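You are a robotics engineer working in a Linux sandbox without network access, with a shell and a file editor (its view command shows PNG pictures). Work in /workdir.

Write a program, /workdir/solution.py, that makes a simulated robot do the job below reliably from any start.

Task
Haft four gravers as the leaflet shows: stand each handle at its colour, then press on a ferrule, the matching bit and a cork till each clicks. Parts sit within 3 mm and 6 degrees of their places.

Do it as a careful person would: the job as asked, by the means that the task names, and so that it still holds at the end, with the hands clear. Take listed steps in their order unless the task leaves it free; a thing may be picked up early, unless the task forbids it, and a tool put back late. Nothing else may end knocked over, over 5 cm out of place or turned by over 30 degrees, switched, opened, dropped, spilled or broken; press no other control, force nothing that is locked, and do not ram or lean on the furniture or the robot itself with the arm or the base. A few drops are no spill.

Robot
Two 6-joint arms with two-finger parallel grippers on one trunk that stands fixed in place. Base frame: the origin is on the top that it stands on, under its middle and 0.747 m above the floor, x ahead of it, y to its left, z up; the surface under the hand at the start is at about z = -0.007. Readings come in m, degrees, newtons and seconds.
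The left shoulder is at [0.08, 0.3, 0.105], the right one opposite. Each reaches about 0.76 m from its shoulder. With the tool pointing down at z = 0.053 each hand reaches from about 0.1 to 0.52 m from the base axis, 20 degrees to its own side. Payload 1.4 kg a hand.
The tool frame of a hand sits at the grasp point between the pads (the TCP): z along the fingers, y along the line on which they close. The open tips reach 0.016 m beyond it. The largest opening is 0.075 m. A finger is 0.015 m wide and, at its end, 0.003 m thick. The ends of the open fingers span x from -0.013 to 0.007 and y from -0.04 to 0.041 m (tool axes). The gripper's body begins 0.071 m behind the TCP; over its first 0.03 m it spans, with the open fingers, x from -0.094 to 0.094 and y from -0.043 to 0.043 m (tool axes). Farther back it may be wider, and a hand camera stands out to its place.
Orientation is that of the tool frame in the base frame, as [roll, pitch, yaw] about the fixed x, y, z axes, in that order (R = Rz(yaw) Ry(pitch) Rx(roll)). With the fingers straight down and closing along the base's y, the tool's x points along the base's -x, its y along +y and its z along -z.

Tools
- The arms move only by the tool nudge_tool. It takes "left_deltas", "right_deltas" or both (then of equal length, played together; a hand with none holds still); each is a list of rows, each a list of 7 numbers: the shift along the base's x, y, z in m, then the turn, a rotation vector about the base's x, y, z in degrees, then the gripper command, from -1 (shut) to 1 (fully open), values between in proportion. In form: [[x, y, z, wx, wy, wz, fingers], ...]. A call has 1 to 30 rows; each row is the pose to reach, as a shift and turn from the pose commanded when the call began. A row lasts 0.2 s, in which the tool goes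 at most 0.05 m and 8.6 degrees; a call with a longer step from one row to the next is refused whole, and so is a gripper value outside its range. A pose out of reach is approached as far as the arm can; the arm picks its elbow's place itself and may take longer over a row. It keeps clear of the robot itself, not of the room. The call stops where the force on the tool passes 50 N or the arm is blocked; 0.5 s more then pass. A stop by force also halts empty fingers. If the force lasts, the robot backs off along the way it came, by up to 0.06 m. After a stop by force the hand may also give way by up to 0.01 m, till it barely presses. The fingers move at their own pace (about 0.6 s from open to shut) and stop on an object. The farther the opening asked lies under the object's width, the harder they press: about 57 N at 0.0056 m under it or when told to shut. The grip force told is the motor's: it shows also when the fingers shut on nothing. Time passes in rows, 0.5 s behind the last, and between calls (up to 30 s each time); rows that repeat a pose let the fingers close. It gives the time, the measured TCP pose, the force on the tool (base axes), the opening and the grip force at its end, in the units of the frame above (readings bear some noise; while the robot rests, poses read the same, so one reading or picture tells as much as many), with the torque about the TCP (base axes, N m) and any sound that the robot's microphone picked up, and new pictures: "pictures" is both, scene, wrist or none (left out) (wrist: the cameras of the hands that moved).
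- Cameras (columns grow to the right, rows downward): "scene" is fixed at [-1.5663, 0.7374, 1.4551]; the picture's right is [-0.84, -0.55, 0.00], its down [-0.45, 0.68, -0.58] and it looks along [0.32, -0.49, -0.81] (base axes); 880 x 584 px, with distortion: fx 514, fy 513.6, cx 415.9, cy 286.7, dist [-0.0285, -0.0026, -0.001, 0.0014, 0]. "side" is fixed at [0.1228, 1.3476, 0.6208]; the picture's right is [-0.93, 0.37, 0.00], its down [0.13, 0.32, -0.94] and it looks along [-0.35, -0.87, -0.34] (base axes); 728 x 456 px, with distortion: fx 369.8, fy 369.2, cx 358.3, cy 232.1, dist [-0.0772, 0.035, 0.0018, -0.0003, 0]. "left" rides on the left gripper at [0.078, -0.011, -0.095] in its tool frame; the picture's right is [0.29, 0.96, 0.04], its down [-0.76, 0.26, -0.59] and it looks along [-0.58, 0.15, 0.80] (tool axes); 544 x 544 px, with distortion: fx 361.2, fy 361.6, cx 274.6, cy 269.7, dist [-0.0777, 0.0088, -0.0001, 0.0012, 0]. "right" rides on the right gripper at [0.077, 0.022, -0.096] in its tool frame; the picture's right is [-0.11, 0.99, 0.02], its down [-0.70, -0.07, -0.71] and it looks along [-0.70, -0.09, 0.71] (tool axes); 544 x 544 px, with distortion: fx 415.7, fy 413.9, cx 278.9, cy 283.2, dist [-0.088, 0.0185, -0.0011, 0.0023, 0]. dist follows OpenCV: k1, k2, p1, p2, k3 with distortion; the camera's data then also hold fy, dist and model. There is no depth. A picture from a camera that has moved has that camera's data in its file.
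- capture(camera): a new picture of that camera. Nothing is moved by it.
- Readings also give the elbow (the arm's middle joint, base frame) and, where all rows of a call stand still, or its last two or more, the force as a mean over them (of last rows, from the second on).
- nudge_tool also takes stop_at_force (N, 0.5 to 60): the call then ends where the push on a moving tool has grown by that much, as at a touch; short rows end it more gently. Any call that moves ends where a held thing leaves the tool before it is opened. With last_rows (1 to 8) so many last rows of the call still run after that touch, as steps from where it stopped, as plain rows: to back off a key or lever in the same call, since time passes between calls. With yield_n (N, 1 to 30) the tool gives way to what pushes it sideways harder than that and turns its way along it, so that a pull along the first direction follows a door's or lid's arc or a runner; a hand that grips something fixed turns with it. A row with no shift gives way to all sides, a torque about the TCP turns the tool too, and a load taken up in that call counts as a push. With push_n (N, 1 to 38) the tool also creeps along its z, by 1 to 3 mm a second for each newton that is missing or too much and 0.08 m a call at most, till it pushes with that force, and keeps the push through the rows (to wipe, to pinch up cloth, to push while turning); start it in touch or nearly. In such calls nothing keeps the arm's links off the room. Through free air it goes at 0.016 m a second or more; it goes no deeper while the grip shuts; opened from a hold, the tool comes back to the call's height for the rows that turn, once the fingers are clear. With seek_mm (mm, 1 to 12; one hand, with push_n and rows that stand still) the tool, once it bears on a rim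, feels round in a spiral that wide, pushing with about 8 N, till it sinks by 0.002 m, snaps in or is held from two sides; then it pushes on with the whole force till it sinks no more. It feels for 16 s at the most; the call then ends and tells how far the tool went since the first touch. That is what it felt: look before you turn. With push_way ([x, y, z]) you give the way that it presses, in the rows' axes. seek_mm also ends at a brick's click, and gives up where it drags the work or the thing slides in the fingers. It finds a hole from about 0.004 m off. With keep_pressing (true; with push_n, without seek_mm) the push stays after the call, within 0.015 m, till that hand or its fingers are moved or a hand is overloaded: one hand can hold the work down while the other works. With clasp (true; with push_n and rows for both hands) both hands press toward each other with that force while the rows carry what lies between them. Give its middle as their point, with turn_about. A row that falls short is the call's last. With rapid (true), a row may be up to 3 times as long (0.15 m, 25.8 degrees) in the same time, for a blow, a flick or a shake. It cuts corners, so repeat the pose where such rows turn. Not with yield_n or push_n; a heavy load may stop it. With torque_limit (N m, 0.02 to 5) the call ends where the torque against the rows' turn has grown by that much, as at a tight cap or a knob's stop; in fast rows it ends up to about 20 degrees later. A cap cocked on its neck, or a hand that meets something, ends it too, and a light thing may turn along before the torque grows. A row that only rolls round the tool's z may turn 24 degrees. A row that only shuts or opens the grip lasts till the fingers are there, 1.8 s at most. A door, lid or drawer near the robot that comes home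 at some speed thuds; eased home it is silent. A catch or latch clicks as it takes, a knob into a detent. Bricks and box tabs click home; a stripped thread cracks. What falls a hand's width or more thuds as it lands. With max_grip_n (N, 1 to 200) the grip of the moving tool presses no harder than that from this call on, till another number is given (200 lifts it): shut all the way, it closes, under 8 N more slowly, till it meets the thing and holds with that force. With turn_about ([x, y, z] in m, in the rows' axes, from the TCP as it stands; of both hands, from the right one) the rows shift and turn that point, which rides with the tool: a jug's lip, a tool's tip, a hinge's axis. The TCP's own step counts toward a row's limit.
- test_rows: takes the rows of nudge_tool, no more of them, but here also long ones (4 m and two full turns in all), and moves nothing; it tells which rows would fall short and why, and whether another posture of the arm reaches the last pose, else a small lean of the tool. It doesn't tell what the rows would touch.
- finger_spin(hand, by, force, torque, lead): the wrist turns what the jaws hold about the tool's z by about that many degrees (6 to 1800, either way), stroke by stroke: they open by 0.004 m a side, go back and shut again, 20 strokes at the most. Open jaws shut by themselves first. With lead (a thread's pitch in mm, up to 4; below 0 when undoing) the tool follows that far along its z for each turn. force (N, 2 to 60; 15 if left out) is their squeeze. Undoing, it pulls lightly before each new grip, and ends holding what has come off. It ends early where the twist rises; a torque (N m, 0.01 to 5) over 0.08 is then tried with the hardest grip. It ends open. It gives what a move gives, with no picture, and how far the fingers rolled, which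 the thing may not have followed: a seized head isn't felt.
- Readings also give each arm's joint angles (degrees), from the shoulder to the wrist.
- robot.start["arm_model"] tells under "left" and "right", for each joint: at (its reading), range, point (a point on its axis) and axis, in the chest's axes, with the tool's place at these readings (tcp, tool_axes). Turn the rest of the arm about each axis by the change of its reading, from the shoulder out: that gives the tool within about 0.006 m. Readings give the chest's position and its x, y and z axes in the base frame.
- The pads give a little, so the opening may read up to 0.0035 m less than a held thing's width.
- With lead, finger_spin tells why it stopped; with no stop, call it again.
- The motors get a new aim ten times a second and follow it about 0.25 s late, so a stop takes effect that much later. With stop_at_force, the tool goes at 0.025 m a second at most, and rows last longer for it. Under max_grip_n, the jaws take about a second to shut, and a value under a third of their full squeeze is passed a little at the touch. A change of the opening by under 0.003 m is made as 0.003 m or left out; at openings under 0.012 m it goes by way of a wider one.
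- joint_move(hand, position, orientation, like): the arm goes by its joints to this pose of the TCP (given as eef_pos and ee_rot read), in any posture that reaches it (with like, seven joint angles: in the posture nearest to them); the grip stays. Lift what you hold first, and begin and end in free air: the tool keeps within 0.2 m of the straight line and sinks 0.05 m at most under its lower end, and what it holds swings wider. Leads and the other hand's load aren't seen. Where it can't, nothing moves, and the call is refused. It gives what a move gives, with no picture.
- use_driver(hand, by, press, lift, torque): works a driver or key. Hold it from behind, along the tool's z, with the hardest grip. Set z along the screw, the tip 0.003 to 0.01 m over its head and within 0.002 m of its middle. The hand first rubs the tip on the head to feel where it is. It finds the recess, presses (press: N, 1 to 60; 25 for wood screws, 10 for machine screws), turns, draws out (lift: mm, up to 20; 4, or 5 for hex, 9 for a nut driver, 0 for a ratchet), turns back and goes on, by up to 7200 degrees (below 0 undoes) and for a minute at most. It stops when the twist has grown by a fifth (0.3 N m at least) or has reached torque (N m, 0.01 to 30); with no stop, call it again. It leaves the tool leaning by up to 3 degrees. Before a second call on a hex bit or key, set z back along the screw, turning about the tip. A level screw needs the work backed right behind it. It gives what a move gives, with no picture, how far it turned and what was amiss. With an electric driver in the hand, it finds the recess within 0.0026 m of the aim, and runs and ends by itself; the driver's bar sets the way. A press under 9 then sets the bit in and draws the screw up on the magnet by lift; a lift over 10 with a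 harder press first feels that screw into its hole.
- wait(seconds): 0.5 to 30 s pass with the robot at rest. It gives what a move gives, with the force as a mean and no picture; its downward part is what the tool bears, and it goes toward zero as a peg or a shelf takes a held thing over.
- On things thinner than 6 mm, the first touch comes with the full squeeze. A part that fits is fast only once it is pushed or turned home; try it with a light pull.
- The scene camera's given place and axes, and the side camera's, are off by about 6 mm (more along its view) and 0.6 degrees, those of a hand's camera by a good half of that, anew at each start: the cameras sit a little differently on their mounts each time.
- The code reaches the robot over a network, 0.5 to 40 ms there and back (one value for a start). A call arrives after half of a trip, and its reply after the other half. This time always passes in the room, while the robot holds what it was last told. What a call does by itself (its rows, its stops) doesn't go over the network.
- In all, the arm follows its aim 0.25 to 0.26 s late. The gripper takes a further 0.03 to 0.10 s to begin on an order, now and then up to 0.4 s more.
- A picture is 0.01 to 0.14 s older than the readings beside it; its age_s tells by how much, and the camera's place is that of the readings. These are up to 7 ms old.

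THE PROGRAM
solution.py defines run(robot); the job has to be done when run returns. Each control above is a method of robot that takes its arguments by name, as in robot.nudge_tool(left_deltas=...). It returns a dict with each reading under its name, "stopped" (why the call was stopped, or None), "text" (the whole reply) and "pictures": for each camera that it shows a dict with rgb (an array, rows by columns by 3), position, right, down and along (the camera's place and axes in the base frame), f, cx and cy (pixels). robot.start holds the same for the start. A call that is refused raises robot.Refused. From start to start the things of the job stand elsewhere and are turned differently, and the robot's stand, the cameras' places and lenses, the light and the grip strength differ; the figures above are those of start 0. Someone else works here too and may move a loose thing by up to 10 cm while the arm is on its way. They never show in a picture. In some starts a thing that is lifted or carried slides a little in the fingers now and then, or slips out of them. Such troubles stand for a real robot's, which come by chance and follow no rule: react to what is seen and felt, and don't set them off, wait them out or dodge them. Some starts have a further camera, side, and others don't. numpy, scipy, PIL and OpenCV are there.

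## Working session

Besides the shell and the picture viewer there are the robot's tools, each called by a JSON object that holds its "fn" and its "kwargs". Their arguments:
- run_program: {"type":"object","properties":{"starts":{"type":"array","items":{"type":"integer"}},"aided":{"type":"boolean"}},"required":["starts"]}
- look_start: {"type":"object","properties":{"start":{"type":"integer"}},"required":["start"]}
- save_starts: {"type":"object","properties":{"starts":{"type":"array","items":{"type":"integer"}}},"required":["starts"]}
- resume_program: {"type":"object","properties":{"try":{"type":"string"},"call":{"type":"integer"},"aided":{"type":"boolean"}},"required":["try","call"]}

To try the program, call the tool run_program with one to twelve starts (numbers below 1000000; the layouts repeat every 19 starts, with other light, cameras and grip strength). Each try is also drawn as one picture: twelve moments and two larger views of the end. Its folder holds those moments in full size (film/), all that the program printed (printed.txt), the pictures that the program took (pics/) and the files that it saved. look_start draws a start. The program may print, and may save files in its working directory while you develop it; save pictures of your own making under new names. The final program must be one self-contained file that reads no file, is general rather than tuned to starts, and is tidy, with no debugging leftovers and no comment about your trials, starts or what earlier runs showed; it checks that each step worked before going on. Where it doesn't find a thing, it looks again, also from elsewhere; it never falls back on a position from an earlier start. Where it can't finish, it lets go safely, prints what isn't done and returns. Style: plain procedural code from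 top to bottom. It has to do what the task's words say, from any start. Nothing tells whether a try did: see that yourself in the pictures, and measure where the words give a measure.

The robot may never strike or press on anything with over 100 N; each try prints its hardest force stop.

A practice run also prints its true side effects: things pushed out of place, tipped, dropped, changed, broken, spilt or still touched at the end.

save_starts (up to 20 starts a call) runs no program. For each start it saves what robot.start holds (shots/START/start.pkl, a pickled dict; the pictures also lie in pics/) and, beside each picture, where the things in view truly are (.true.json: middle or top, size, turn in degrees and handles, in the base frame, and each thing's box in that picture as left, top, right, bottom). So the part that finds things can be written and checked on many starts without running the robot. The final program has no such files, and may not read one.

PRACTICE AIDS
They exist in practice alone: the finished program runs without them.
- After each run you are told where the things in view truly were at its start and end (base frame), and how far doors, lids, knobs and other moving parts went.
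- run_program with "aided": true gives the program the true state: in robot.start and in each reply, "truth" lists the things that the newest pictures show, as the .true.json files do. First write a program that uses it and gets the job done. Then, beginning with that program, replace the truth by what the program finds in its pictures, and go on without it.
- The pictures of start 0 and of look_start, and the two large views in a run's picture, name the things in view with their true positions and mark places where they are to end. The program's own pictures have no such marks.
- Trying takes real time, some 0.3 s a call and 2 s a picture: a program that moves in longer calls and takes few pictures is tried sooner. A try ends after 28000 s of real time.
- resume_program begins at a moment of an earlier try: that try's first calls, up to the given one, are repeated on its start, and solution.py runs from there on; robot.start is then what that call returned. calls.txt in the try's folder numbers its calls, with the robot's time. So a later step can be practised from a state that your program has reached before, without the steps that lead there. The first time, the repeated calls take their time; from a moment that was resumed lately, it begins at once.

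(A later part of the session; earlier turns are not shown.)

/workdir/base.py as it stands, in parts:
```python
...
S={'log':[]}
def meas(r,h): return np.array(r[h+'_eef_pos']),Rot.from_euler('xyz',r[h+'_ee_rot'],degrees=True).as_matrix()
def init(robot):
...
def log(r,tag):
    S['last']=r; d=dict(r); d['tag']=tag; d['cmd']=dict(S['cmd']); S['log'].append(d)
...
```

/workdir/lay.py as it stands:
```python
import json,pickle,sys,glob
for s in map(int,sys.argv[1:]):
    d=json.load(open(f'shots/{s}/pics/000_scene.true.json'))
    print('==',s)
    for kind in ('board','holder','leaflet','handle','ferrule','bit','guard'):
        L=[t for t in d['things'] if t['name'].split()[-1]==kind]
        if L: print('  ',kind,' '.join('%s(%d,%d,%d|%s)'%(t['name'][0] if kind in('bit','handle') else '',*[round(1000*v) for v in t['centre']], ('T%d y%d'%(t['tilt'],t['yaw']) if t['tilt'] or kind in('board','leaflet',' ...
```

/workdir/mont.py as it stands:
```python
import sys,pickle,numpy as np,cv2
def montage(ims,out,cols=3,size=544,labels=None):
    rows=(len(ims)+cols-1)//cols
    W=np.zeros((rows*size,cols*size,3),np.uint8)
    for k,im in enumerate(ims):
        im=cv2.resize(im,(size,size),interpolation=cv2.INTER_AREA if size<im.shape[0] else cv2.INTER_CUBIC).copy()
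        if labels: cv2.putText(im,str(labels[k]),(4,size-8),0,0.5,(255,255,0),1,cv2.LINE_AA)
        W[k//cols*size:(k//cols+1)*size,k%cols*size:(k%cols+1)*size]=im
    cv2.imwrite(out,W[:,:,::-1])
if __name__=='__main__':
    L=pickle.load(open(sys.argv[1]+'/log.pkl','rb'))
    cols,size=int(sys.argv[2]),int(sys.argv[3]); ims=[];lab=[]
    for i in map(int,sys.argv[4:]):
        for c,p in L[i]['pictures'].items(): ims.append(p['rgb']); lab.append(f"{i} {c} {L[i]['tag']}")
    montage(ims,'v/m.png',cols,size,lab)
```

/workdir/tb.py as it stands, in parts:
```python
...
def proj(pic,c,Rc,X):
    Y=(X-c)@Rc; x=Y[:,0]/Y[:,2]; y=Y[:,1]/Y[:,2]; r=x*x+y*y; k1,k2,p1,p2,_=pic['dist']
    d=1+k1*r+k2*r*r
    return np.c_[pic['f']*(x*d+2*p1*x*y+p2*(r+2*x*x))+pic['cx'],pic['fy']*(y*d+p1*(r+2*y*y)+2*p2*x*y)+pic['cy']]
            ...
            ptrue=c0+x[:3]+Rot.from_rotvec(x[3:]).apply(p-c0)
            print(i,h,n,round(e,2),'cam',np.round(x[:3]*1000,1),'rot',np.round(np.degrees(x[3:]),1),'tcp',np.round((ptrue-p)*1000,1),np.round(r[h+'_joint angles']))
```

View /workdir/v/m.png

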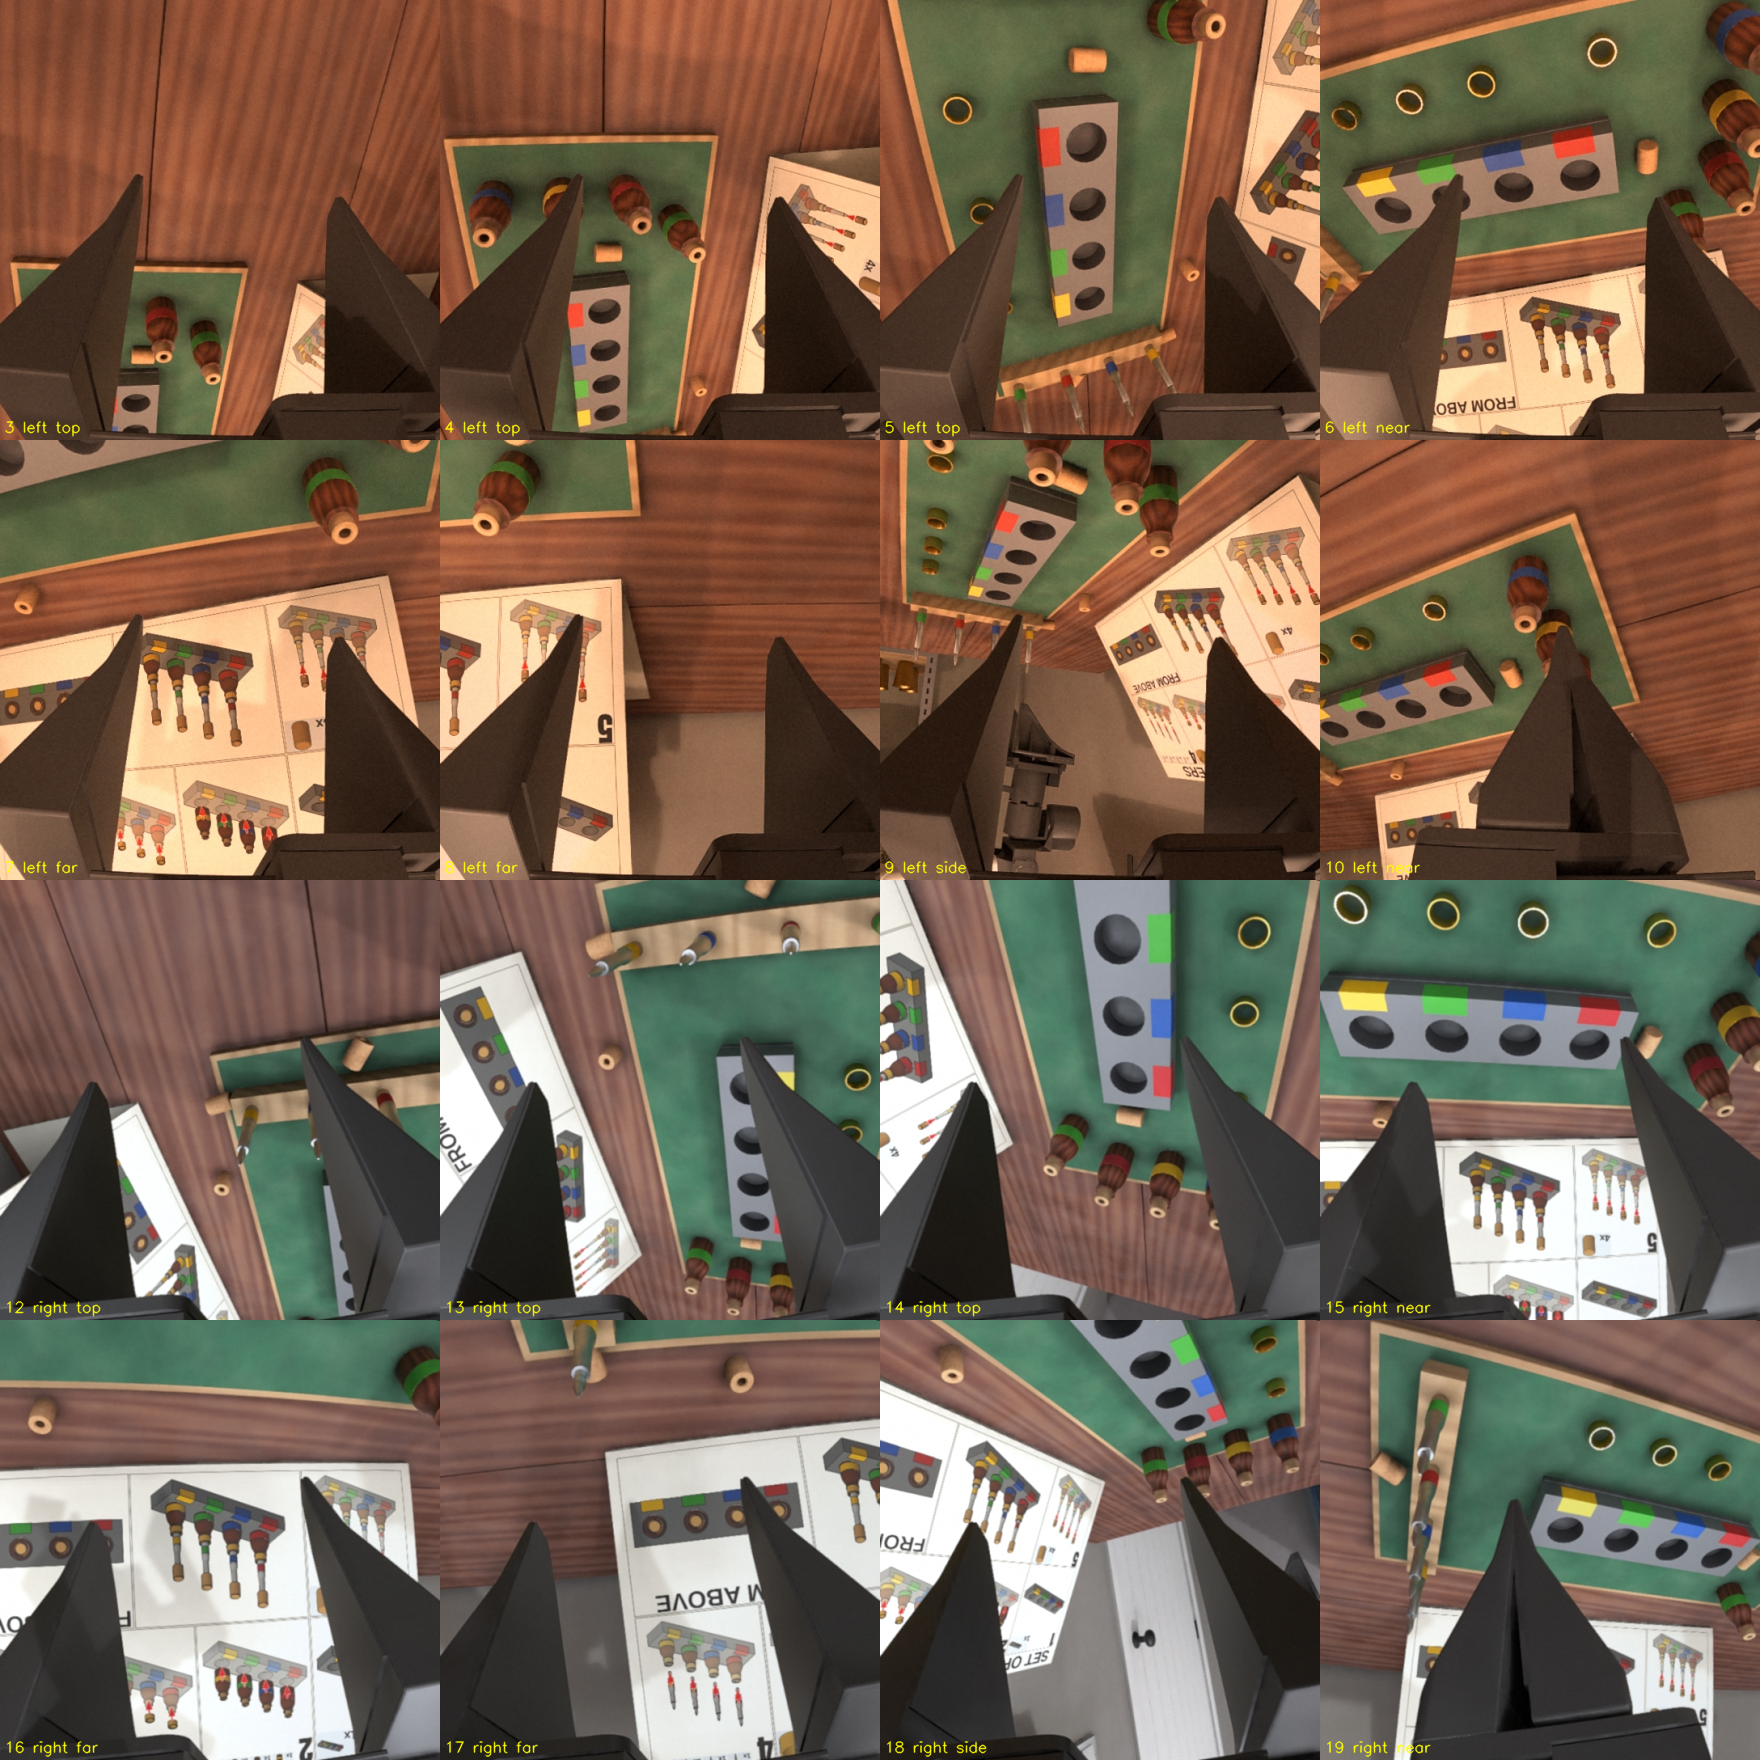

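```bash
cd /workdir; python3 -c "
import json,pickle,glob
for s in range(19):
    D={}
    for f in glob.glob(f'shots/{s}/pics/*.true.json'):
        for t in json.load(open(f))['things']: D[t['name'].split()[-1]]=t
    print(s,*[(k[:3],[round(v*1000) for v in D[k]['size']][(k not in('board','holder')):]) for k in ('board','holder','handle','bit','ferrule','guard') if k in D])
import cv2,numpy as np
L=pickle.load(open('runs/003_start0/log.pkl','rb'))
from mont import montage
def cr(i,x,y,w): return list(L[i]['pictures'].values())[0]['rgb'][y:y+w,x:x+w]
montage([cr(6,130,80,190),cr(18,140,0,210),cr(17,20,0,220),cr(12,170,20,250),cr(9,225,195,80),cr(9,370,250,170)],'v/m.png',3,540)
"
```

```text
0 ('boa', [483, 222, 32]) ('han', [30, 68]) ('bit', [12, 93]) ('fer', [19, 11]) ('gua', [16, 23])
1 ('boa', [473, 218, 31]) ('hol', [212, 57, 25]) ('han', [29, 66]) ('bit', [11, 91]) ('fer', [18, 11]) ('gua', [16, 23])
2 ('boa', [463, 213, 31]) ('hol', [207, 56, 24]) ('han', [29, 65]) ('bit', [11, 89]) ('gua', [16, 22])
3 ('boa', [476, 219, 31]) ('hol', [213, 57, 25]) ('han', [30, 67]) ('bit', [11, 91]) ('fer', [18, 11]) ('gua', [16, 23])
4 ('han', [29, 66]) ('bit', [11, 90]) ('fer', [18, 11]) ('gua', [16, 23])
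5 ('boa', [471, 217, 31]) ('hol', [211, 57, 25]) ('han', [29, 66]) ('bit', [11, 90]) ('gua', [16, 23])
6 ('boa', [479, 220, 32]) ('hol', [214, 57, 25]) ('han', [30, 67]) ('bit', [11, 92]) ('gua', [16, 23])
7 ('boa', [475, 218, 31]) ('han', [29, 66]) ('bit', [11, 91]) ('fer', [18, 11]) ('gua', [16, 23])
8 ('boa', [464, 213, 31]) ('hol', [208, 56, 24]) ('han', [29, 65]) ('bit', [11, 89]) ('gua', [16, 22])
9 ('boa', [499, 230, 33]) ('hol', [224, 60, 26]) ('han', [31, 70]) ('bit', [12, 96]) ('fer', [19, 11]) ('gua', [17, 24])
10 ('han', [30, 67]) ('bit', [12, 92]) ('fer', [19, 11]) ('gua', [16, 23])
11 ('han', [30, 68]) ('bit', [12, 93]) ('fer', [19, 11]) ('gua', [17, 23])
12 ('boa', [490, 225, 32]) ('hol', [219, 59, 25]) ('han', [30, 69]) ('bit', [12, 94]) ('fer', [19, 11]) ('gua', [17, 24])
13 ('boa', [466, 214, 31]) ('hol', [209, 56, 24]) ('han', [29, 65]) ('bit', [11, 89]) ('fer', [18, 11]) ('gua', [16, 22])
14 ('boa', [482, 222, 32]) ('hol', [216, 58, 25]) ('han', [30, 67]) ('bit', [12, 93]) ('gua', [16, 23])
15 ('boa', [471, 216, 31]) ('hol', [211, 56, 24]) ('han', [29, 66]) ('bit', [11, 90]) ('gua', [16, 23])
16 ('boa', [484, 223, 32]) ('hol', [217, 58, 25]) ('han', [30, 68]) ('bit', [12, 93]) ('gua', [16, 23])
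17 ('boa', [479, 220, 32]) ('hol', [215, 57, 25]) ('han', [30, 67]) ('bit', [12, 92]) ('gua', [16, 23])
18 ('boa', [470, 216, 31]) ('hol', [211, 56, 24]) ('han', [29, 66]) ('bit', [11, 90]) ('gua', [16, 23])
```

View /workdir/v/m.png

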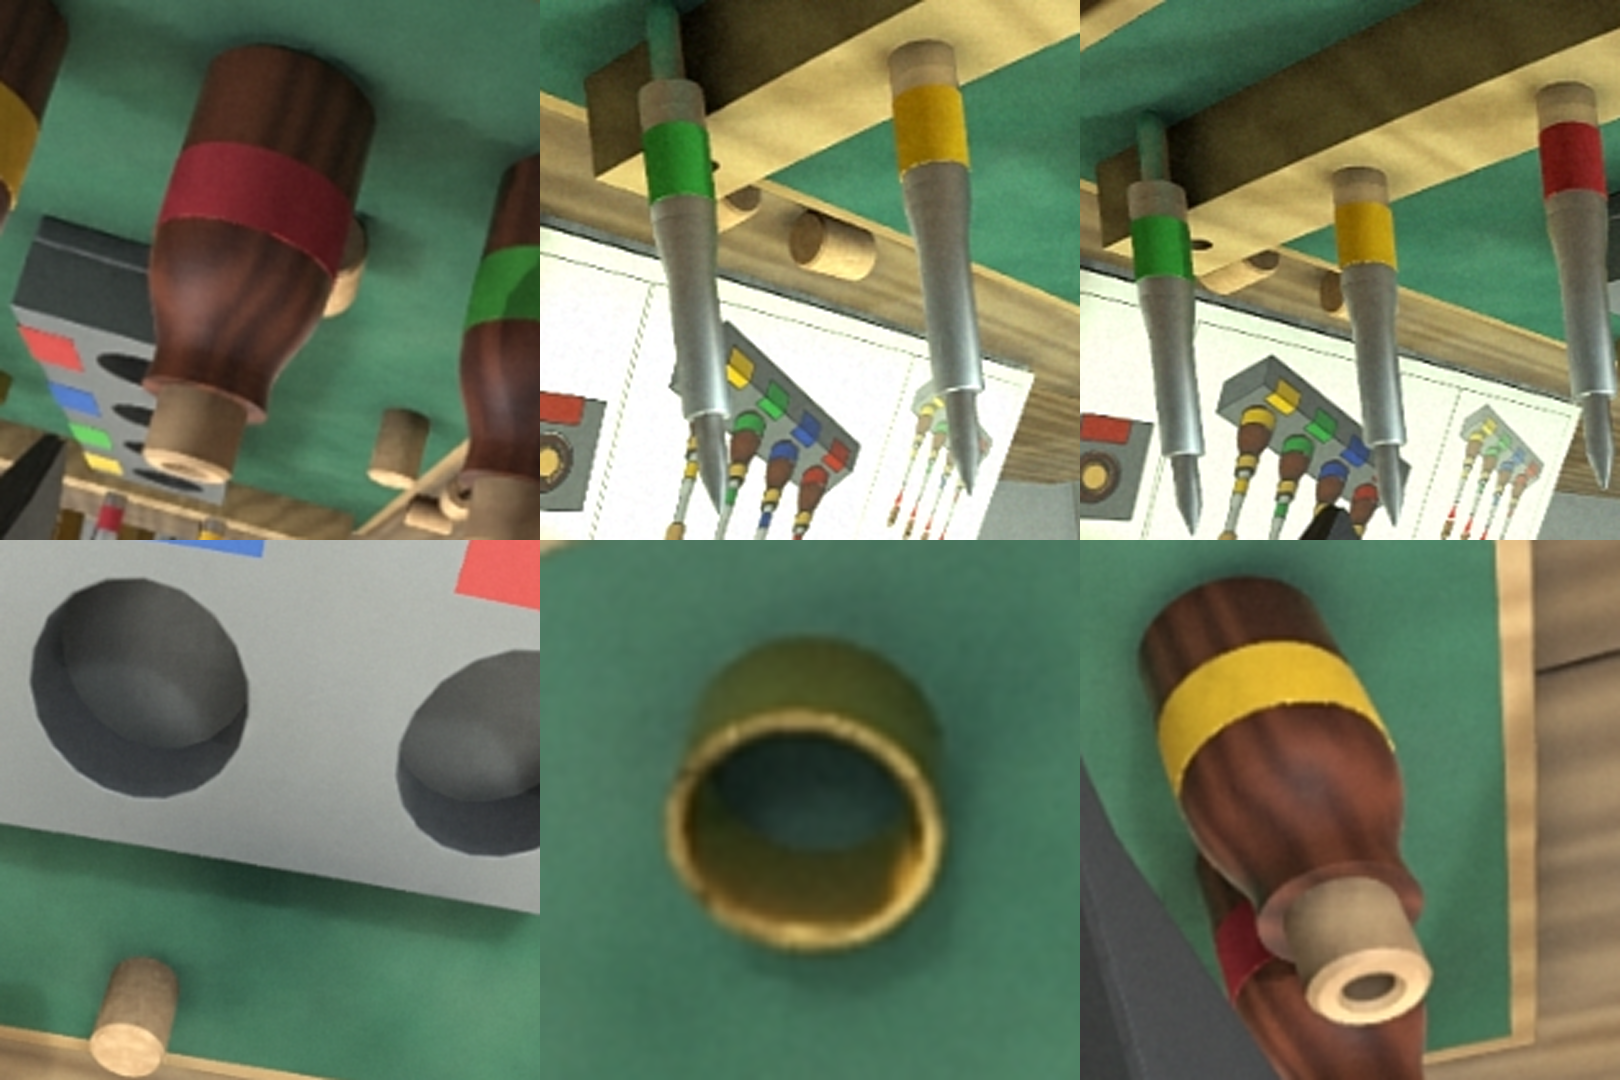

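```bash
cd /workdir
cat > g1.py <<'E'
from tb import *
import cv2
from mont import montage
L=pickle.load(open('runs/004_start0/log.pkl','rb'))
ims=[]
for i in (4,5,6,13,14,15):
    h,pic=list(L[i]['pictures'].items())[0]
    c0=np.array(pic['position']); R0=np.c_[pic['right'],pic['down'],pic['along']]
    im=pic['rgb'].copy()
    B=lambda X: Rot.from_euler('z',9,degrees=True).apply(X/1000)+[0.344,-0.007,0.0045]
    def rect(a,b,z):
        t=np.linspace(-1,1,40); o=np.ones(40)
        return np.c_[np.r_[t,t,o,-o]*a,np.r_[o,-o,t,t]*b,np.full(160,z)]
    for X in (rect(111,241.5,0),rect(29,108,25)):
        for u in proj(pic,c0,R0,B(X)):
            if abs(u).max()<1000: cv2.circle(im,tuple(np.round(u).astype(int)),1,(255,0,255),-1)
    ims.append(im)
montage(ims,'v/m.png',3,500)
E
python3 g1.py
```

```text
(no output)
```

View /workdir/v/m.png

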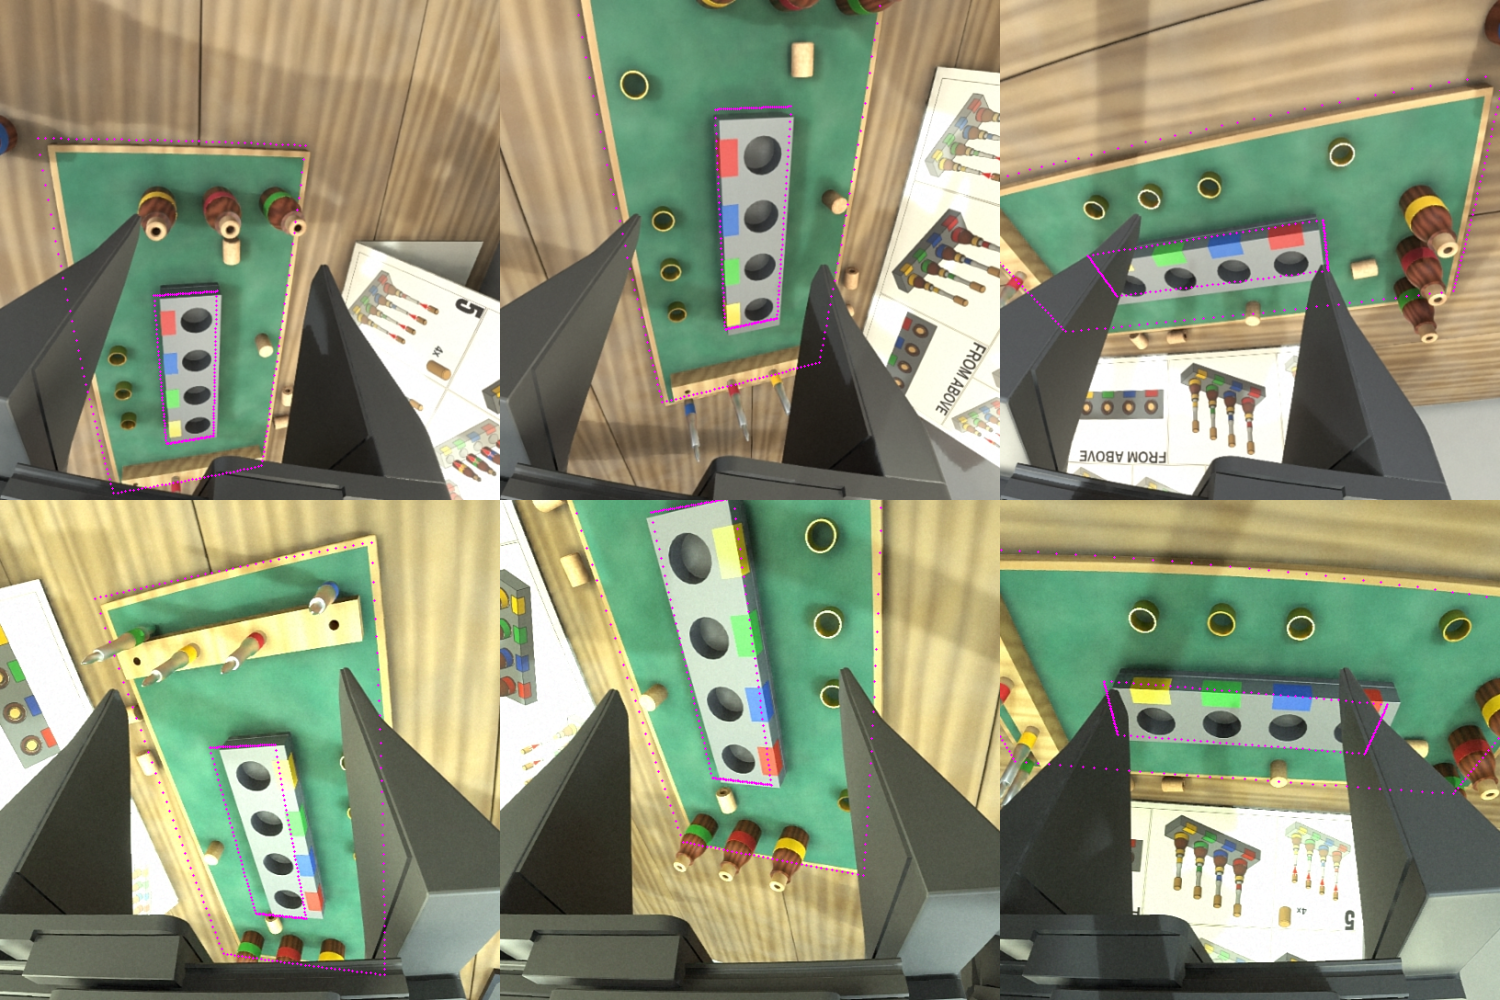

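```bash
cd /workdir; cat > vis0.py <<'E'
import numpy as np, cv2, pickle
from scipy.spatial.transform import Rotation as Rot
np.set_printoptions(precision=3,suppress=True,linewidth=200)
def frame(p=(0,0,0),R=np.eye(3)):
    T=np.eye(4); T[:3,:3]=R; T[:3,3]=p; return T
def rot(v): return cv2.Rodrigues(np.asarray(v,float))[0]
def carry(T,X): return X@T[:3,:3].T+T[:3,3]
def mkview(r,h):
    pic=r['pictures'][h]
    read=frame(pic['position'],Rot.from_matrix(np.c_[pic['right'],pic['down'],pic['along']]).as_matrix())
    tool=frame(r[h+'_eef_pos'],Rot.from_euler('xyz',r[h+'_ee_rot'],degrees=True).as_matrix())
    return dict(hand=h,rgb=pic['rgb'],img=pic['rgb'].astype(np.float32),K=(pic['f'],pic['fy'],pic['cx'],pic['cy']),dist=np.array(pic['dist']),read=read,cam=read.copy(),tool=tool,width=r[h+'_width'],q=np.array(r[h+'_joint angles']))
def project(v,X,cam=None):
    cam=v['cam'] if cam is None else cam
    Y=(X-cam[:3,3])@cam[:3,:3]; z=np.maximum(Y[...,2],1e-3); x=Y[...,0]/z; y=Y[...,1]/z
    r=np.minimum(x*x+y*y,1.6); k1,k2,p1,p2,_=v['dist']; d=1+k1*r+k2*r*r; fx,fy,cx,cy=v['K']
    xy=np.clip(x*y,-1,1)
    return np.stack([fx*(x*d+2*p1*xy+p2*(r+2*np.minimum(x*x,1.6)))+cx,fy*(y*d+p1*(r+2*np.minimum(y*y,1.6))+2*p2*xy)+cy],-1)
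def sample(img,u):
    u=np.asarray(u,np.float32); sh=u.shape[:-1]
    o=cv2.remap(img,u.reshape(sh[0],-1,2),None,cv2.INTER_LINEAR,borderMode=cv2.BORDER_REPLICATE)
    return o.reshape(sh+img.shape[2:])
def inside(v,u,m=3): return (u[...,0]>m)&(u[...,1]>m)&(u[...,0]<v['img'].shape[1]-1-m)&(u[...,1]<v['img'].shape[0]-1-m)
def edge_hits(v,u,n,w,reach,K=4):
    s=np.arange(-reach-3,reach+4); t=np.c_[-n[:,1],n[:,0]]
    pts=u[:,None,None]+s[None,:,None,None]*n[:,None,None]+np.array([-1.5,-.5,.5,1.5])[None,None,:,None]*t[:,None,None]
    prof=sample(v['img'],pts).mean(2); lg=np.log(prof+12)
    g=np.linalg.norm(prof[:,3:-1]-prof[:,1:-3],axis=2)
    step=lg[:,5:-1]-lg[:,1:-5]
    st=np.where(np.abs(w).sum(1)[:,None]>0,(step*w[:,None]).sum(2),np.linalg.norm(step,axis=2)*3)
    a,b,c=g[:,:-2],g[:,1:-1],g[:,2:]
    ok=(b>=a)&(b>c)&(b>5)&inside(v,pts[:,3:-3,1],2)
    st=np.where(ok,np.clip(st,0,None),0)
    off=s[3:-3]+0.5*(a-c)/np.minimum(a-2*b+c,-1e-6)
    idx=np.argsort(-st,axis=1)[:,:K]
    st=np.take_along_axis(st,idx,1); off=np.take_along_axis(off,idx,1)
    return np.where(st>0.3,off,99),np.clip(st,0,1)*(st>0.3)
G0=dict(fx=106,fy=236.5,bx=111,by=241.5,bz=0,hx0=-29,hx1=29,hy=108,hz=25,sx=3,sp=53,sr=16,tx=-15,ty=14)
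def line(a,b,n,w,step=6):
    a,b=np.array(a,float),np.array(b,float); k=n
    f=(np.arange(k)+.5)/k
    return np.c_[a+f[:,None]*(b-a),np.tile((b-a)/np.linalg.norm(b-a),(k,1)),np.tile(w,(k,1))]
def rect(x0,x1,y0,y1,z,nx,ny,w):
    return np.vstack([line((x0,y0,z),(x1,y0,z),nx,w),line((x1,y0,z),(x1,y1,z),ny,w),line((x1,y1,z),(x0,y1,z),nx,w),line((x0,y1,z),(x0,y0,z),ny,w)])
TABW=[(-2,1,1),(2,0,-2),(1.5,-3,1.5),(-1.5,-1.5,3)]
def board_edges(G):
    E=[rect(-G['fx'],G['fx'],-G['fy'],G['fy'],0,40,90,(3,-3,0)),rect(-G['bx'],G['bx'],-G['by'],G['by'],G['bz'],20,45,(-2,-2,-1)),rect(G['hx0'],G['hx1'],-G['hy'],G['hy'],G['hz'],12,44,(-2,0,-1))]
    a=np.arange(24)*np.pi/12+.1
    for k in range(4):
        y=G['sp']*(1.5-k); z=G['hz']
        E.append(np.c_[G['sx']+G['sr']*np.cos(a),y+G['sr']*np.sin(a),a*0+z,-np.sin(a),np.cos(a),a*0,np.ones((24,3))*1.2])
        E+= [line((-27,y-G['ty'],z),(G['tx']-2,y-G['ty'],z),3,TABW[k]),line((G['tx'],y-12,z),(G['tx'],y+12,z),7,TABW[k]),line((G['tx']-2,y+G['ty'],z),(-27,y+G['ty'],z),3,TABW[k])]
    return np.vstack(E)
def world_edges(E,B,s): return carry(B,E[:,:3]*s/1000),E[:,3:6]@B[:3,:3].T,E[:,6:]
def normals(v,P,T):
    u=project(v,P); t=project(v,P+T*1e-3)-u; t/=np.linalg.norm(t,axis=1)[:,None]+1e-9
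    return u,np.c_[-t[:,1],t[:,0]]
def nudged(T,x,pivot):
    R=rot(x[3:]); return frame(pivot+x[:3]+R@(T[:3,3]-pivot),R@T[:3,:3])
def localise(v,P,T,W,reach=30,sp=0.006,sa=0.03):
    cam0=v['cam'].copy(); pivot=cam0[:3,3].copy(); x=np.zeros(6); prior=np.diag(np.r_[[sp**-2]*3,[sa**-2]*3])
    for rch,sigmas in ((reach,(8,6,4,3,2,2)),(8,(3,2,1.2,0.8)),(3,(0.8,0.6,0.5))):
        u,n=normals(v,P,T); k=np.flatnonzero(inside(v,u))
        if len(k)<10: return None
        u,n=u[k],n[k]; off,st=edge_hits(v,u,n,W[k],rch)
        J=np.stack([((project(v,P[k],nudged(cam0,x+d,pivot))-u)*n).sum(1) for d in np.eye(6)*1e-4],1)/1e-4
        pred=np.zeros(len(k))
        if rch==reach:
            g=np.arange(-reach,reach+1,2.); sh=np.stack(np.meshgrid(g,g),-1).reshape(-1,2)
            vote=(st[None]*np.exp(-((sh@n.T)[:,:,None]-off[None])**2/32)).max(2).sum(1)*np.exp(-(sh**2).sum(1)/(8*reach**2))
            pred=n@sh[vote.argmax()]
        for sg in sigmas:
            wt=st/(1+((off-pred[:,None])/sg)**2)**2; j=wt.argmax(1); i=np.arange(len(k)); w=wt[i,j]; o=off[i,j]
            H=J.T@(J*w[:,None])/sg**2/4+prior
            dx=np.linalg.solve(H,J.T@(w*o)/sg**2/4-prior@x); pred=J@dx
        x=x+dx; v['cam']=nudged(cam0,x,pivot)
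    good=np.abs(o-pred)<1
    return dict(k=k,u=u+o[:,None]*n,n=n,w=w,res=o-pred,good=good,cov=np.linalg.inv(H))
def truth_board(L):
    for r in L:
        for t in r.get('truth',[]):
            if 'parts board' in t['name']:
                s=t['size'][0]/0.483
                return frame([*t['centre'][:2],t['centre'][2]-0.0045*s],rot([0,0,np.radians(t['yaw']+90)])),s
def draw(im,u,c,z=1):
    for p in u:
        if np.abs(p).max()<3000: cv2.circle(im,tuple(np.round(((p+.5)*z-.5)*8).astype(int)),8,c,-1,cv2.LINE_AA,3)
E
cat > g2.py <<'E'
from vis0 import *
from mont import montage
from scipy.optimize import least_squares
V=[]
for run,idx in (('002_start0',(2,4,5,6,7,13,14)),('004_start0',(4,5,6,9,10,13,14,15,18,19)),('004_start10',(4,5,6,9,10,13,14,15,19))):
    L=pickle.load(open(f'runs/{run}/log.pkl','rb')); B,s=truth_board(L)
    for i in idx: v=mkview(L[i],list(L[i]['pictures'])[0]); v['B']=B; v['s']=s; V.append(v)
G=dict(G0); free=[k for k in G if k!='by']
for it in range(5):
    M=[localise(v,*world_edges(board_edges(G),v['B'],v['s'])) for v in V]
    rows=[];rhs=[]
    E0=board_edges(G); dE=[board_edges({**G,k:G[k]+0.1}) for k in free]
    H=np.eye(len(free))*1e-3;g=np.zeros(len(free))
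    for v,m in zip(V,M):
        ok=np.abs(m['res'])<5; k=m['k'][ok]; n=m['n'][ok]; P=world_edges(E0,v['B'],v['s'])[0][k]; u=project(v,P)
        r=((m['u'][ok]-u)*n).sum(1); w=1/(1+(r/(2 if it<2 else .6))**2)
        Jc=np.stack([((project(v,P,nudged(v['cam'],d,v['cam'][:3,3]))-u)*n).sum(1) for d in np.eye(6)*1e-4],1)*w[:,None]
        Jg=np.stack([((project(v,world_edges(e,v['B'],v['s'])[0][k])-u)*n).sum(1)*10 for e in dE],1)*w[:,None]
        Q=np.linalg.qr(Jc)[0]; Jg-=Q@(Q.T@Jg); H+=Jg.T@Jg; g+=Jg.T@(r*w)
    for k,d in zip(free,np.linalg.solve(H,g)): G[k]=round(float(G[k]+d),2)
    print(G,np.mean([m['good'].mean() for m in M]),np.mean([m['res'][m['good']].std() for m in M]))
ims=[]
for v,m in list(zip(V,M))[8::3]:
    im=v['rgb'].copy(); u=project(v,world_edges(board_edges(G),v['B'],v['s'])[0][m['k']]); draw(im,u[m['good']],(0,255,255)); draw(im,u[~m['good']],(255,0,0)); ims.append(im)
montage(ims,'v/m.png',3,544)
E
python3 g2.py
```

```text
Traceback (most recent call last):
  File "/workdir/g2.py", line 6, in <module>
    L=pickle.load(open(f'runs/{run}/log.pkl','rb')); B,s=truth_board(L)
                                                     ^^^
TypeError: cannot unpack non-iterable NoneType object
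```

View /workdir/v/m.png

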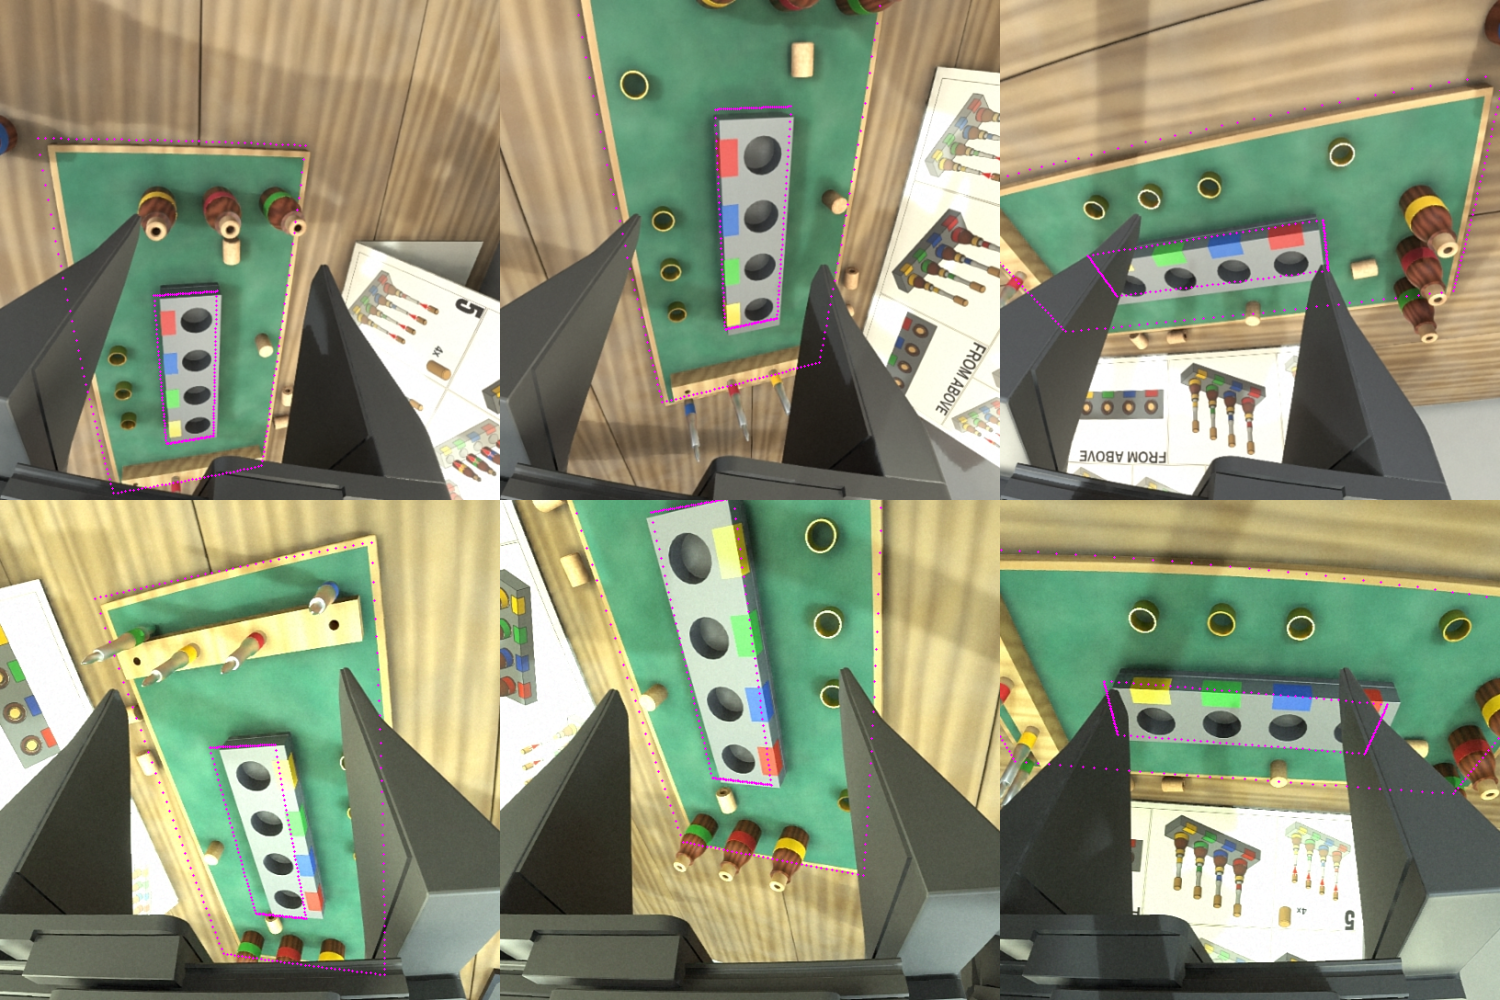

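```bash
cd /workdir; python3 - <<'E'
s=open('vis0.py').read()
s=s.replace("def draw(","""    for r in L:
        for t in r.get('truth',[]):
            if 'holder' in t['name']:
                s=t['size'][0]/0.2163
                return frame([*t['centre'][:2],t['centre'][2]-0.0125*s],rot([0,0,np.radians(t['yaw']+90)])),s
def draw(""")
open('vis0.py','w').write(s)
E
python3 g2.py
```

```text
Traceback (most recent call last):
  File "/workdir/g2.py", line 6, in <module>
    L=pickle.load(open(f'runs/{run}/log.pkl','rb')); B,s=truth_board(L)
                                                     ^^^
TypeError: cannot unpack non-iterable NoneType object
```

```bash
cd /workdir; sed -i "s/004_start10/004_start13/" g2.py; python3 g2.py
```

```text
{'fx': 105.47, 'fy': 235.99, 'bx': 111.01, 'by': 241.5, 'bz': -0.55, 'hx0': -29.25, 'hx1': 28.82, 'hy': 108.16, 'hz': 25.04, 'sx': 4.61, 'sp': 53.17, 'sr': 15.29, 'tx': -15.37, 'ty': 14.56} 0.6359691608803959 0.3496285488356341
{'fx': 105.43, 'fy': 235.95, 'bx': 111.04, 'by': 241.5, 'bz': -0.61, 'hx0': -29.31, 'hx1': 28.77, 'hy': 108.2, 'hz': 25.05, 'sx': 4.67, 'sp': 53.19, 'sr': 15.33, 'tx': -15.43, 'ty': 14.6} 0.7608705514982603 0.2050675925576275
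{'fx': 105.43, 'fy': 235.94, 'bx': 111.04, 'by': 241.5, 'bz': -0.63, 'hx0': -29.31, 'hx1': 28.78, 'hy': 108.2, 'hz': 25.05, 'sx': 4.68, 'sp': 53.19, 'sr': 15.34, 'tx': -15.44, 'ty': 14.59} 0.762529044053372 0.19376061224705052
{'fx': 105.43, 'fy': 235.94, 'bx': 111.04, 'by': 241.5, 'bz': -0.64, 'hx0': -29.31, 'hx1': 28.78, 'hy': 108.2, 'hz': 25.05, 'sx': 4.68, 'sp': 53.19, 'sr': 15.34, 'tx': -15.45, 'ty': 14.59} 0.7635823959763316 0.19334117672473639
{'fx': 105.43, 'fy': 235.94, 'bx': 111.04, 'by': 241.5, 'bz': -0.64, 'hx0': -29.31, 'hx1': 28.78, 'hy': 108.19, 'hz': 25.05, 'sx': 4.68, 'sp': 53.19, 'sr': 15.34, 'tx': -15.45, 'ty': 14.59} 0.7651163628277391 0.19431283762682353
```

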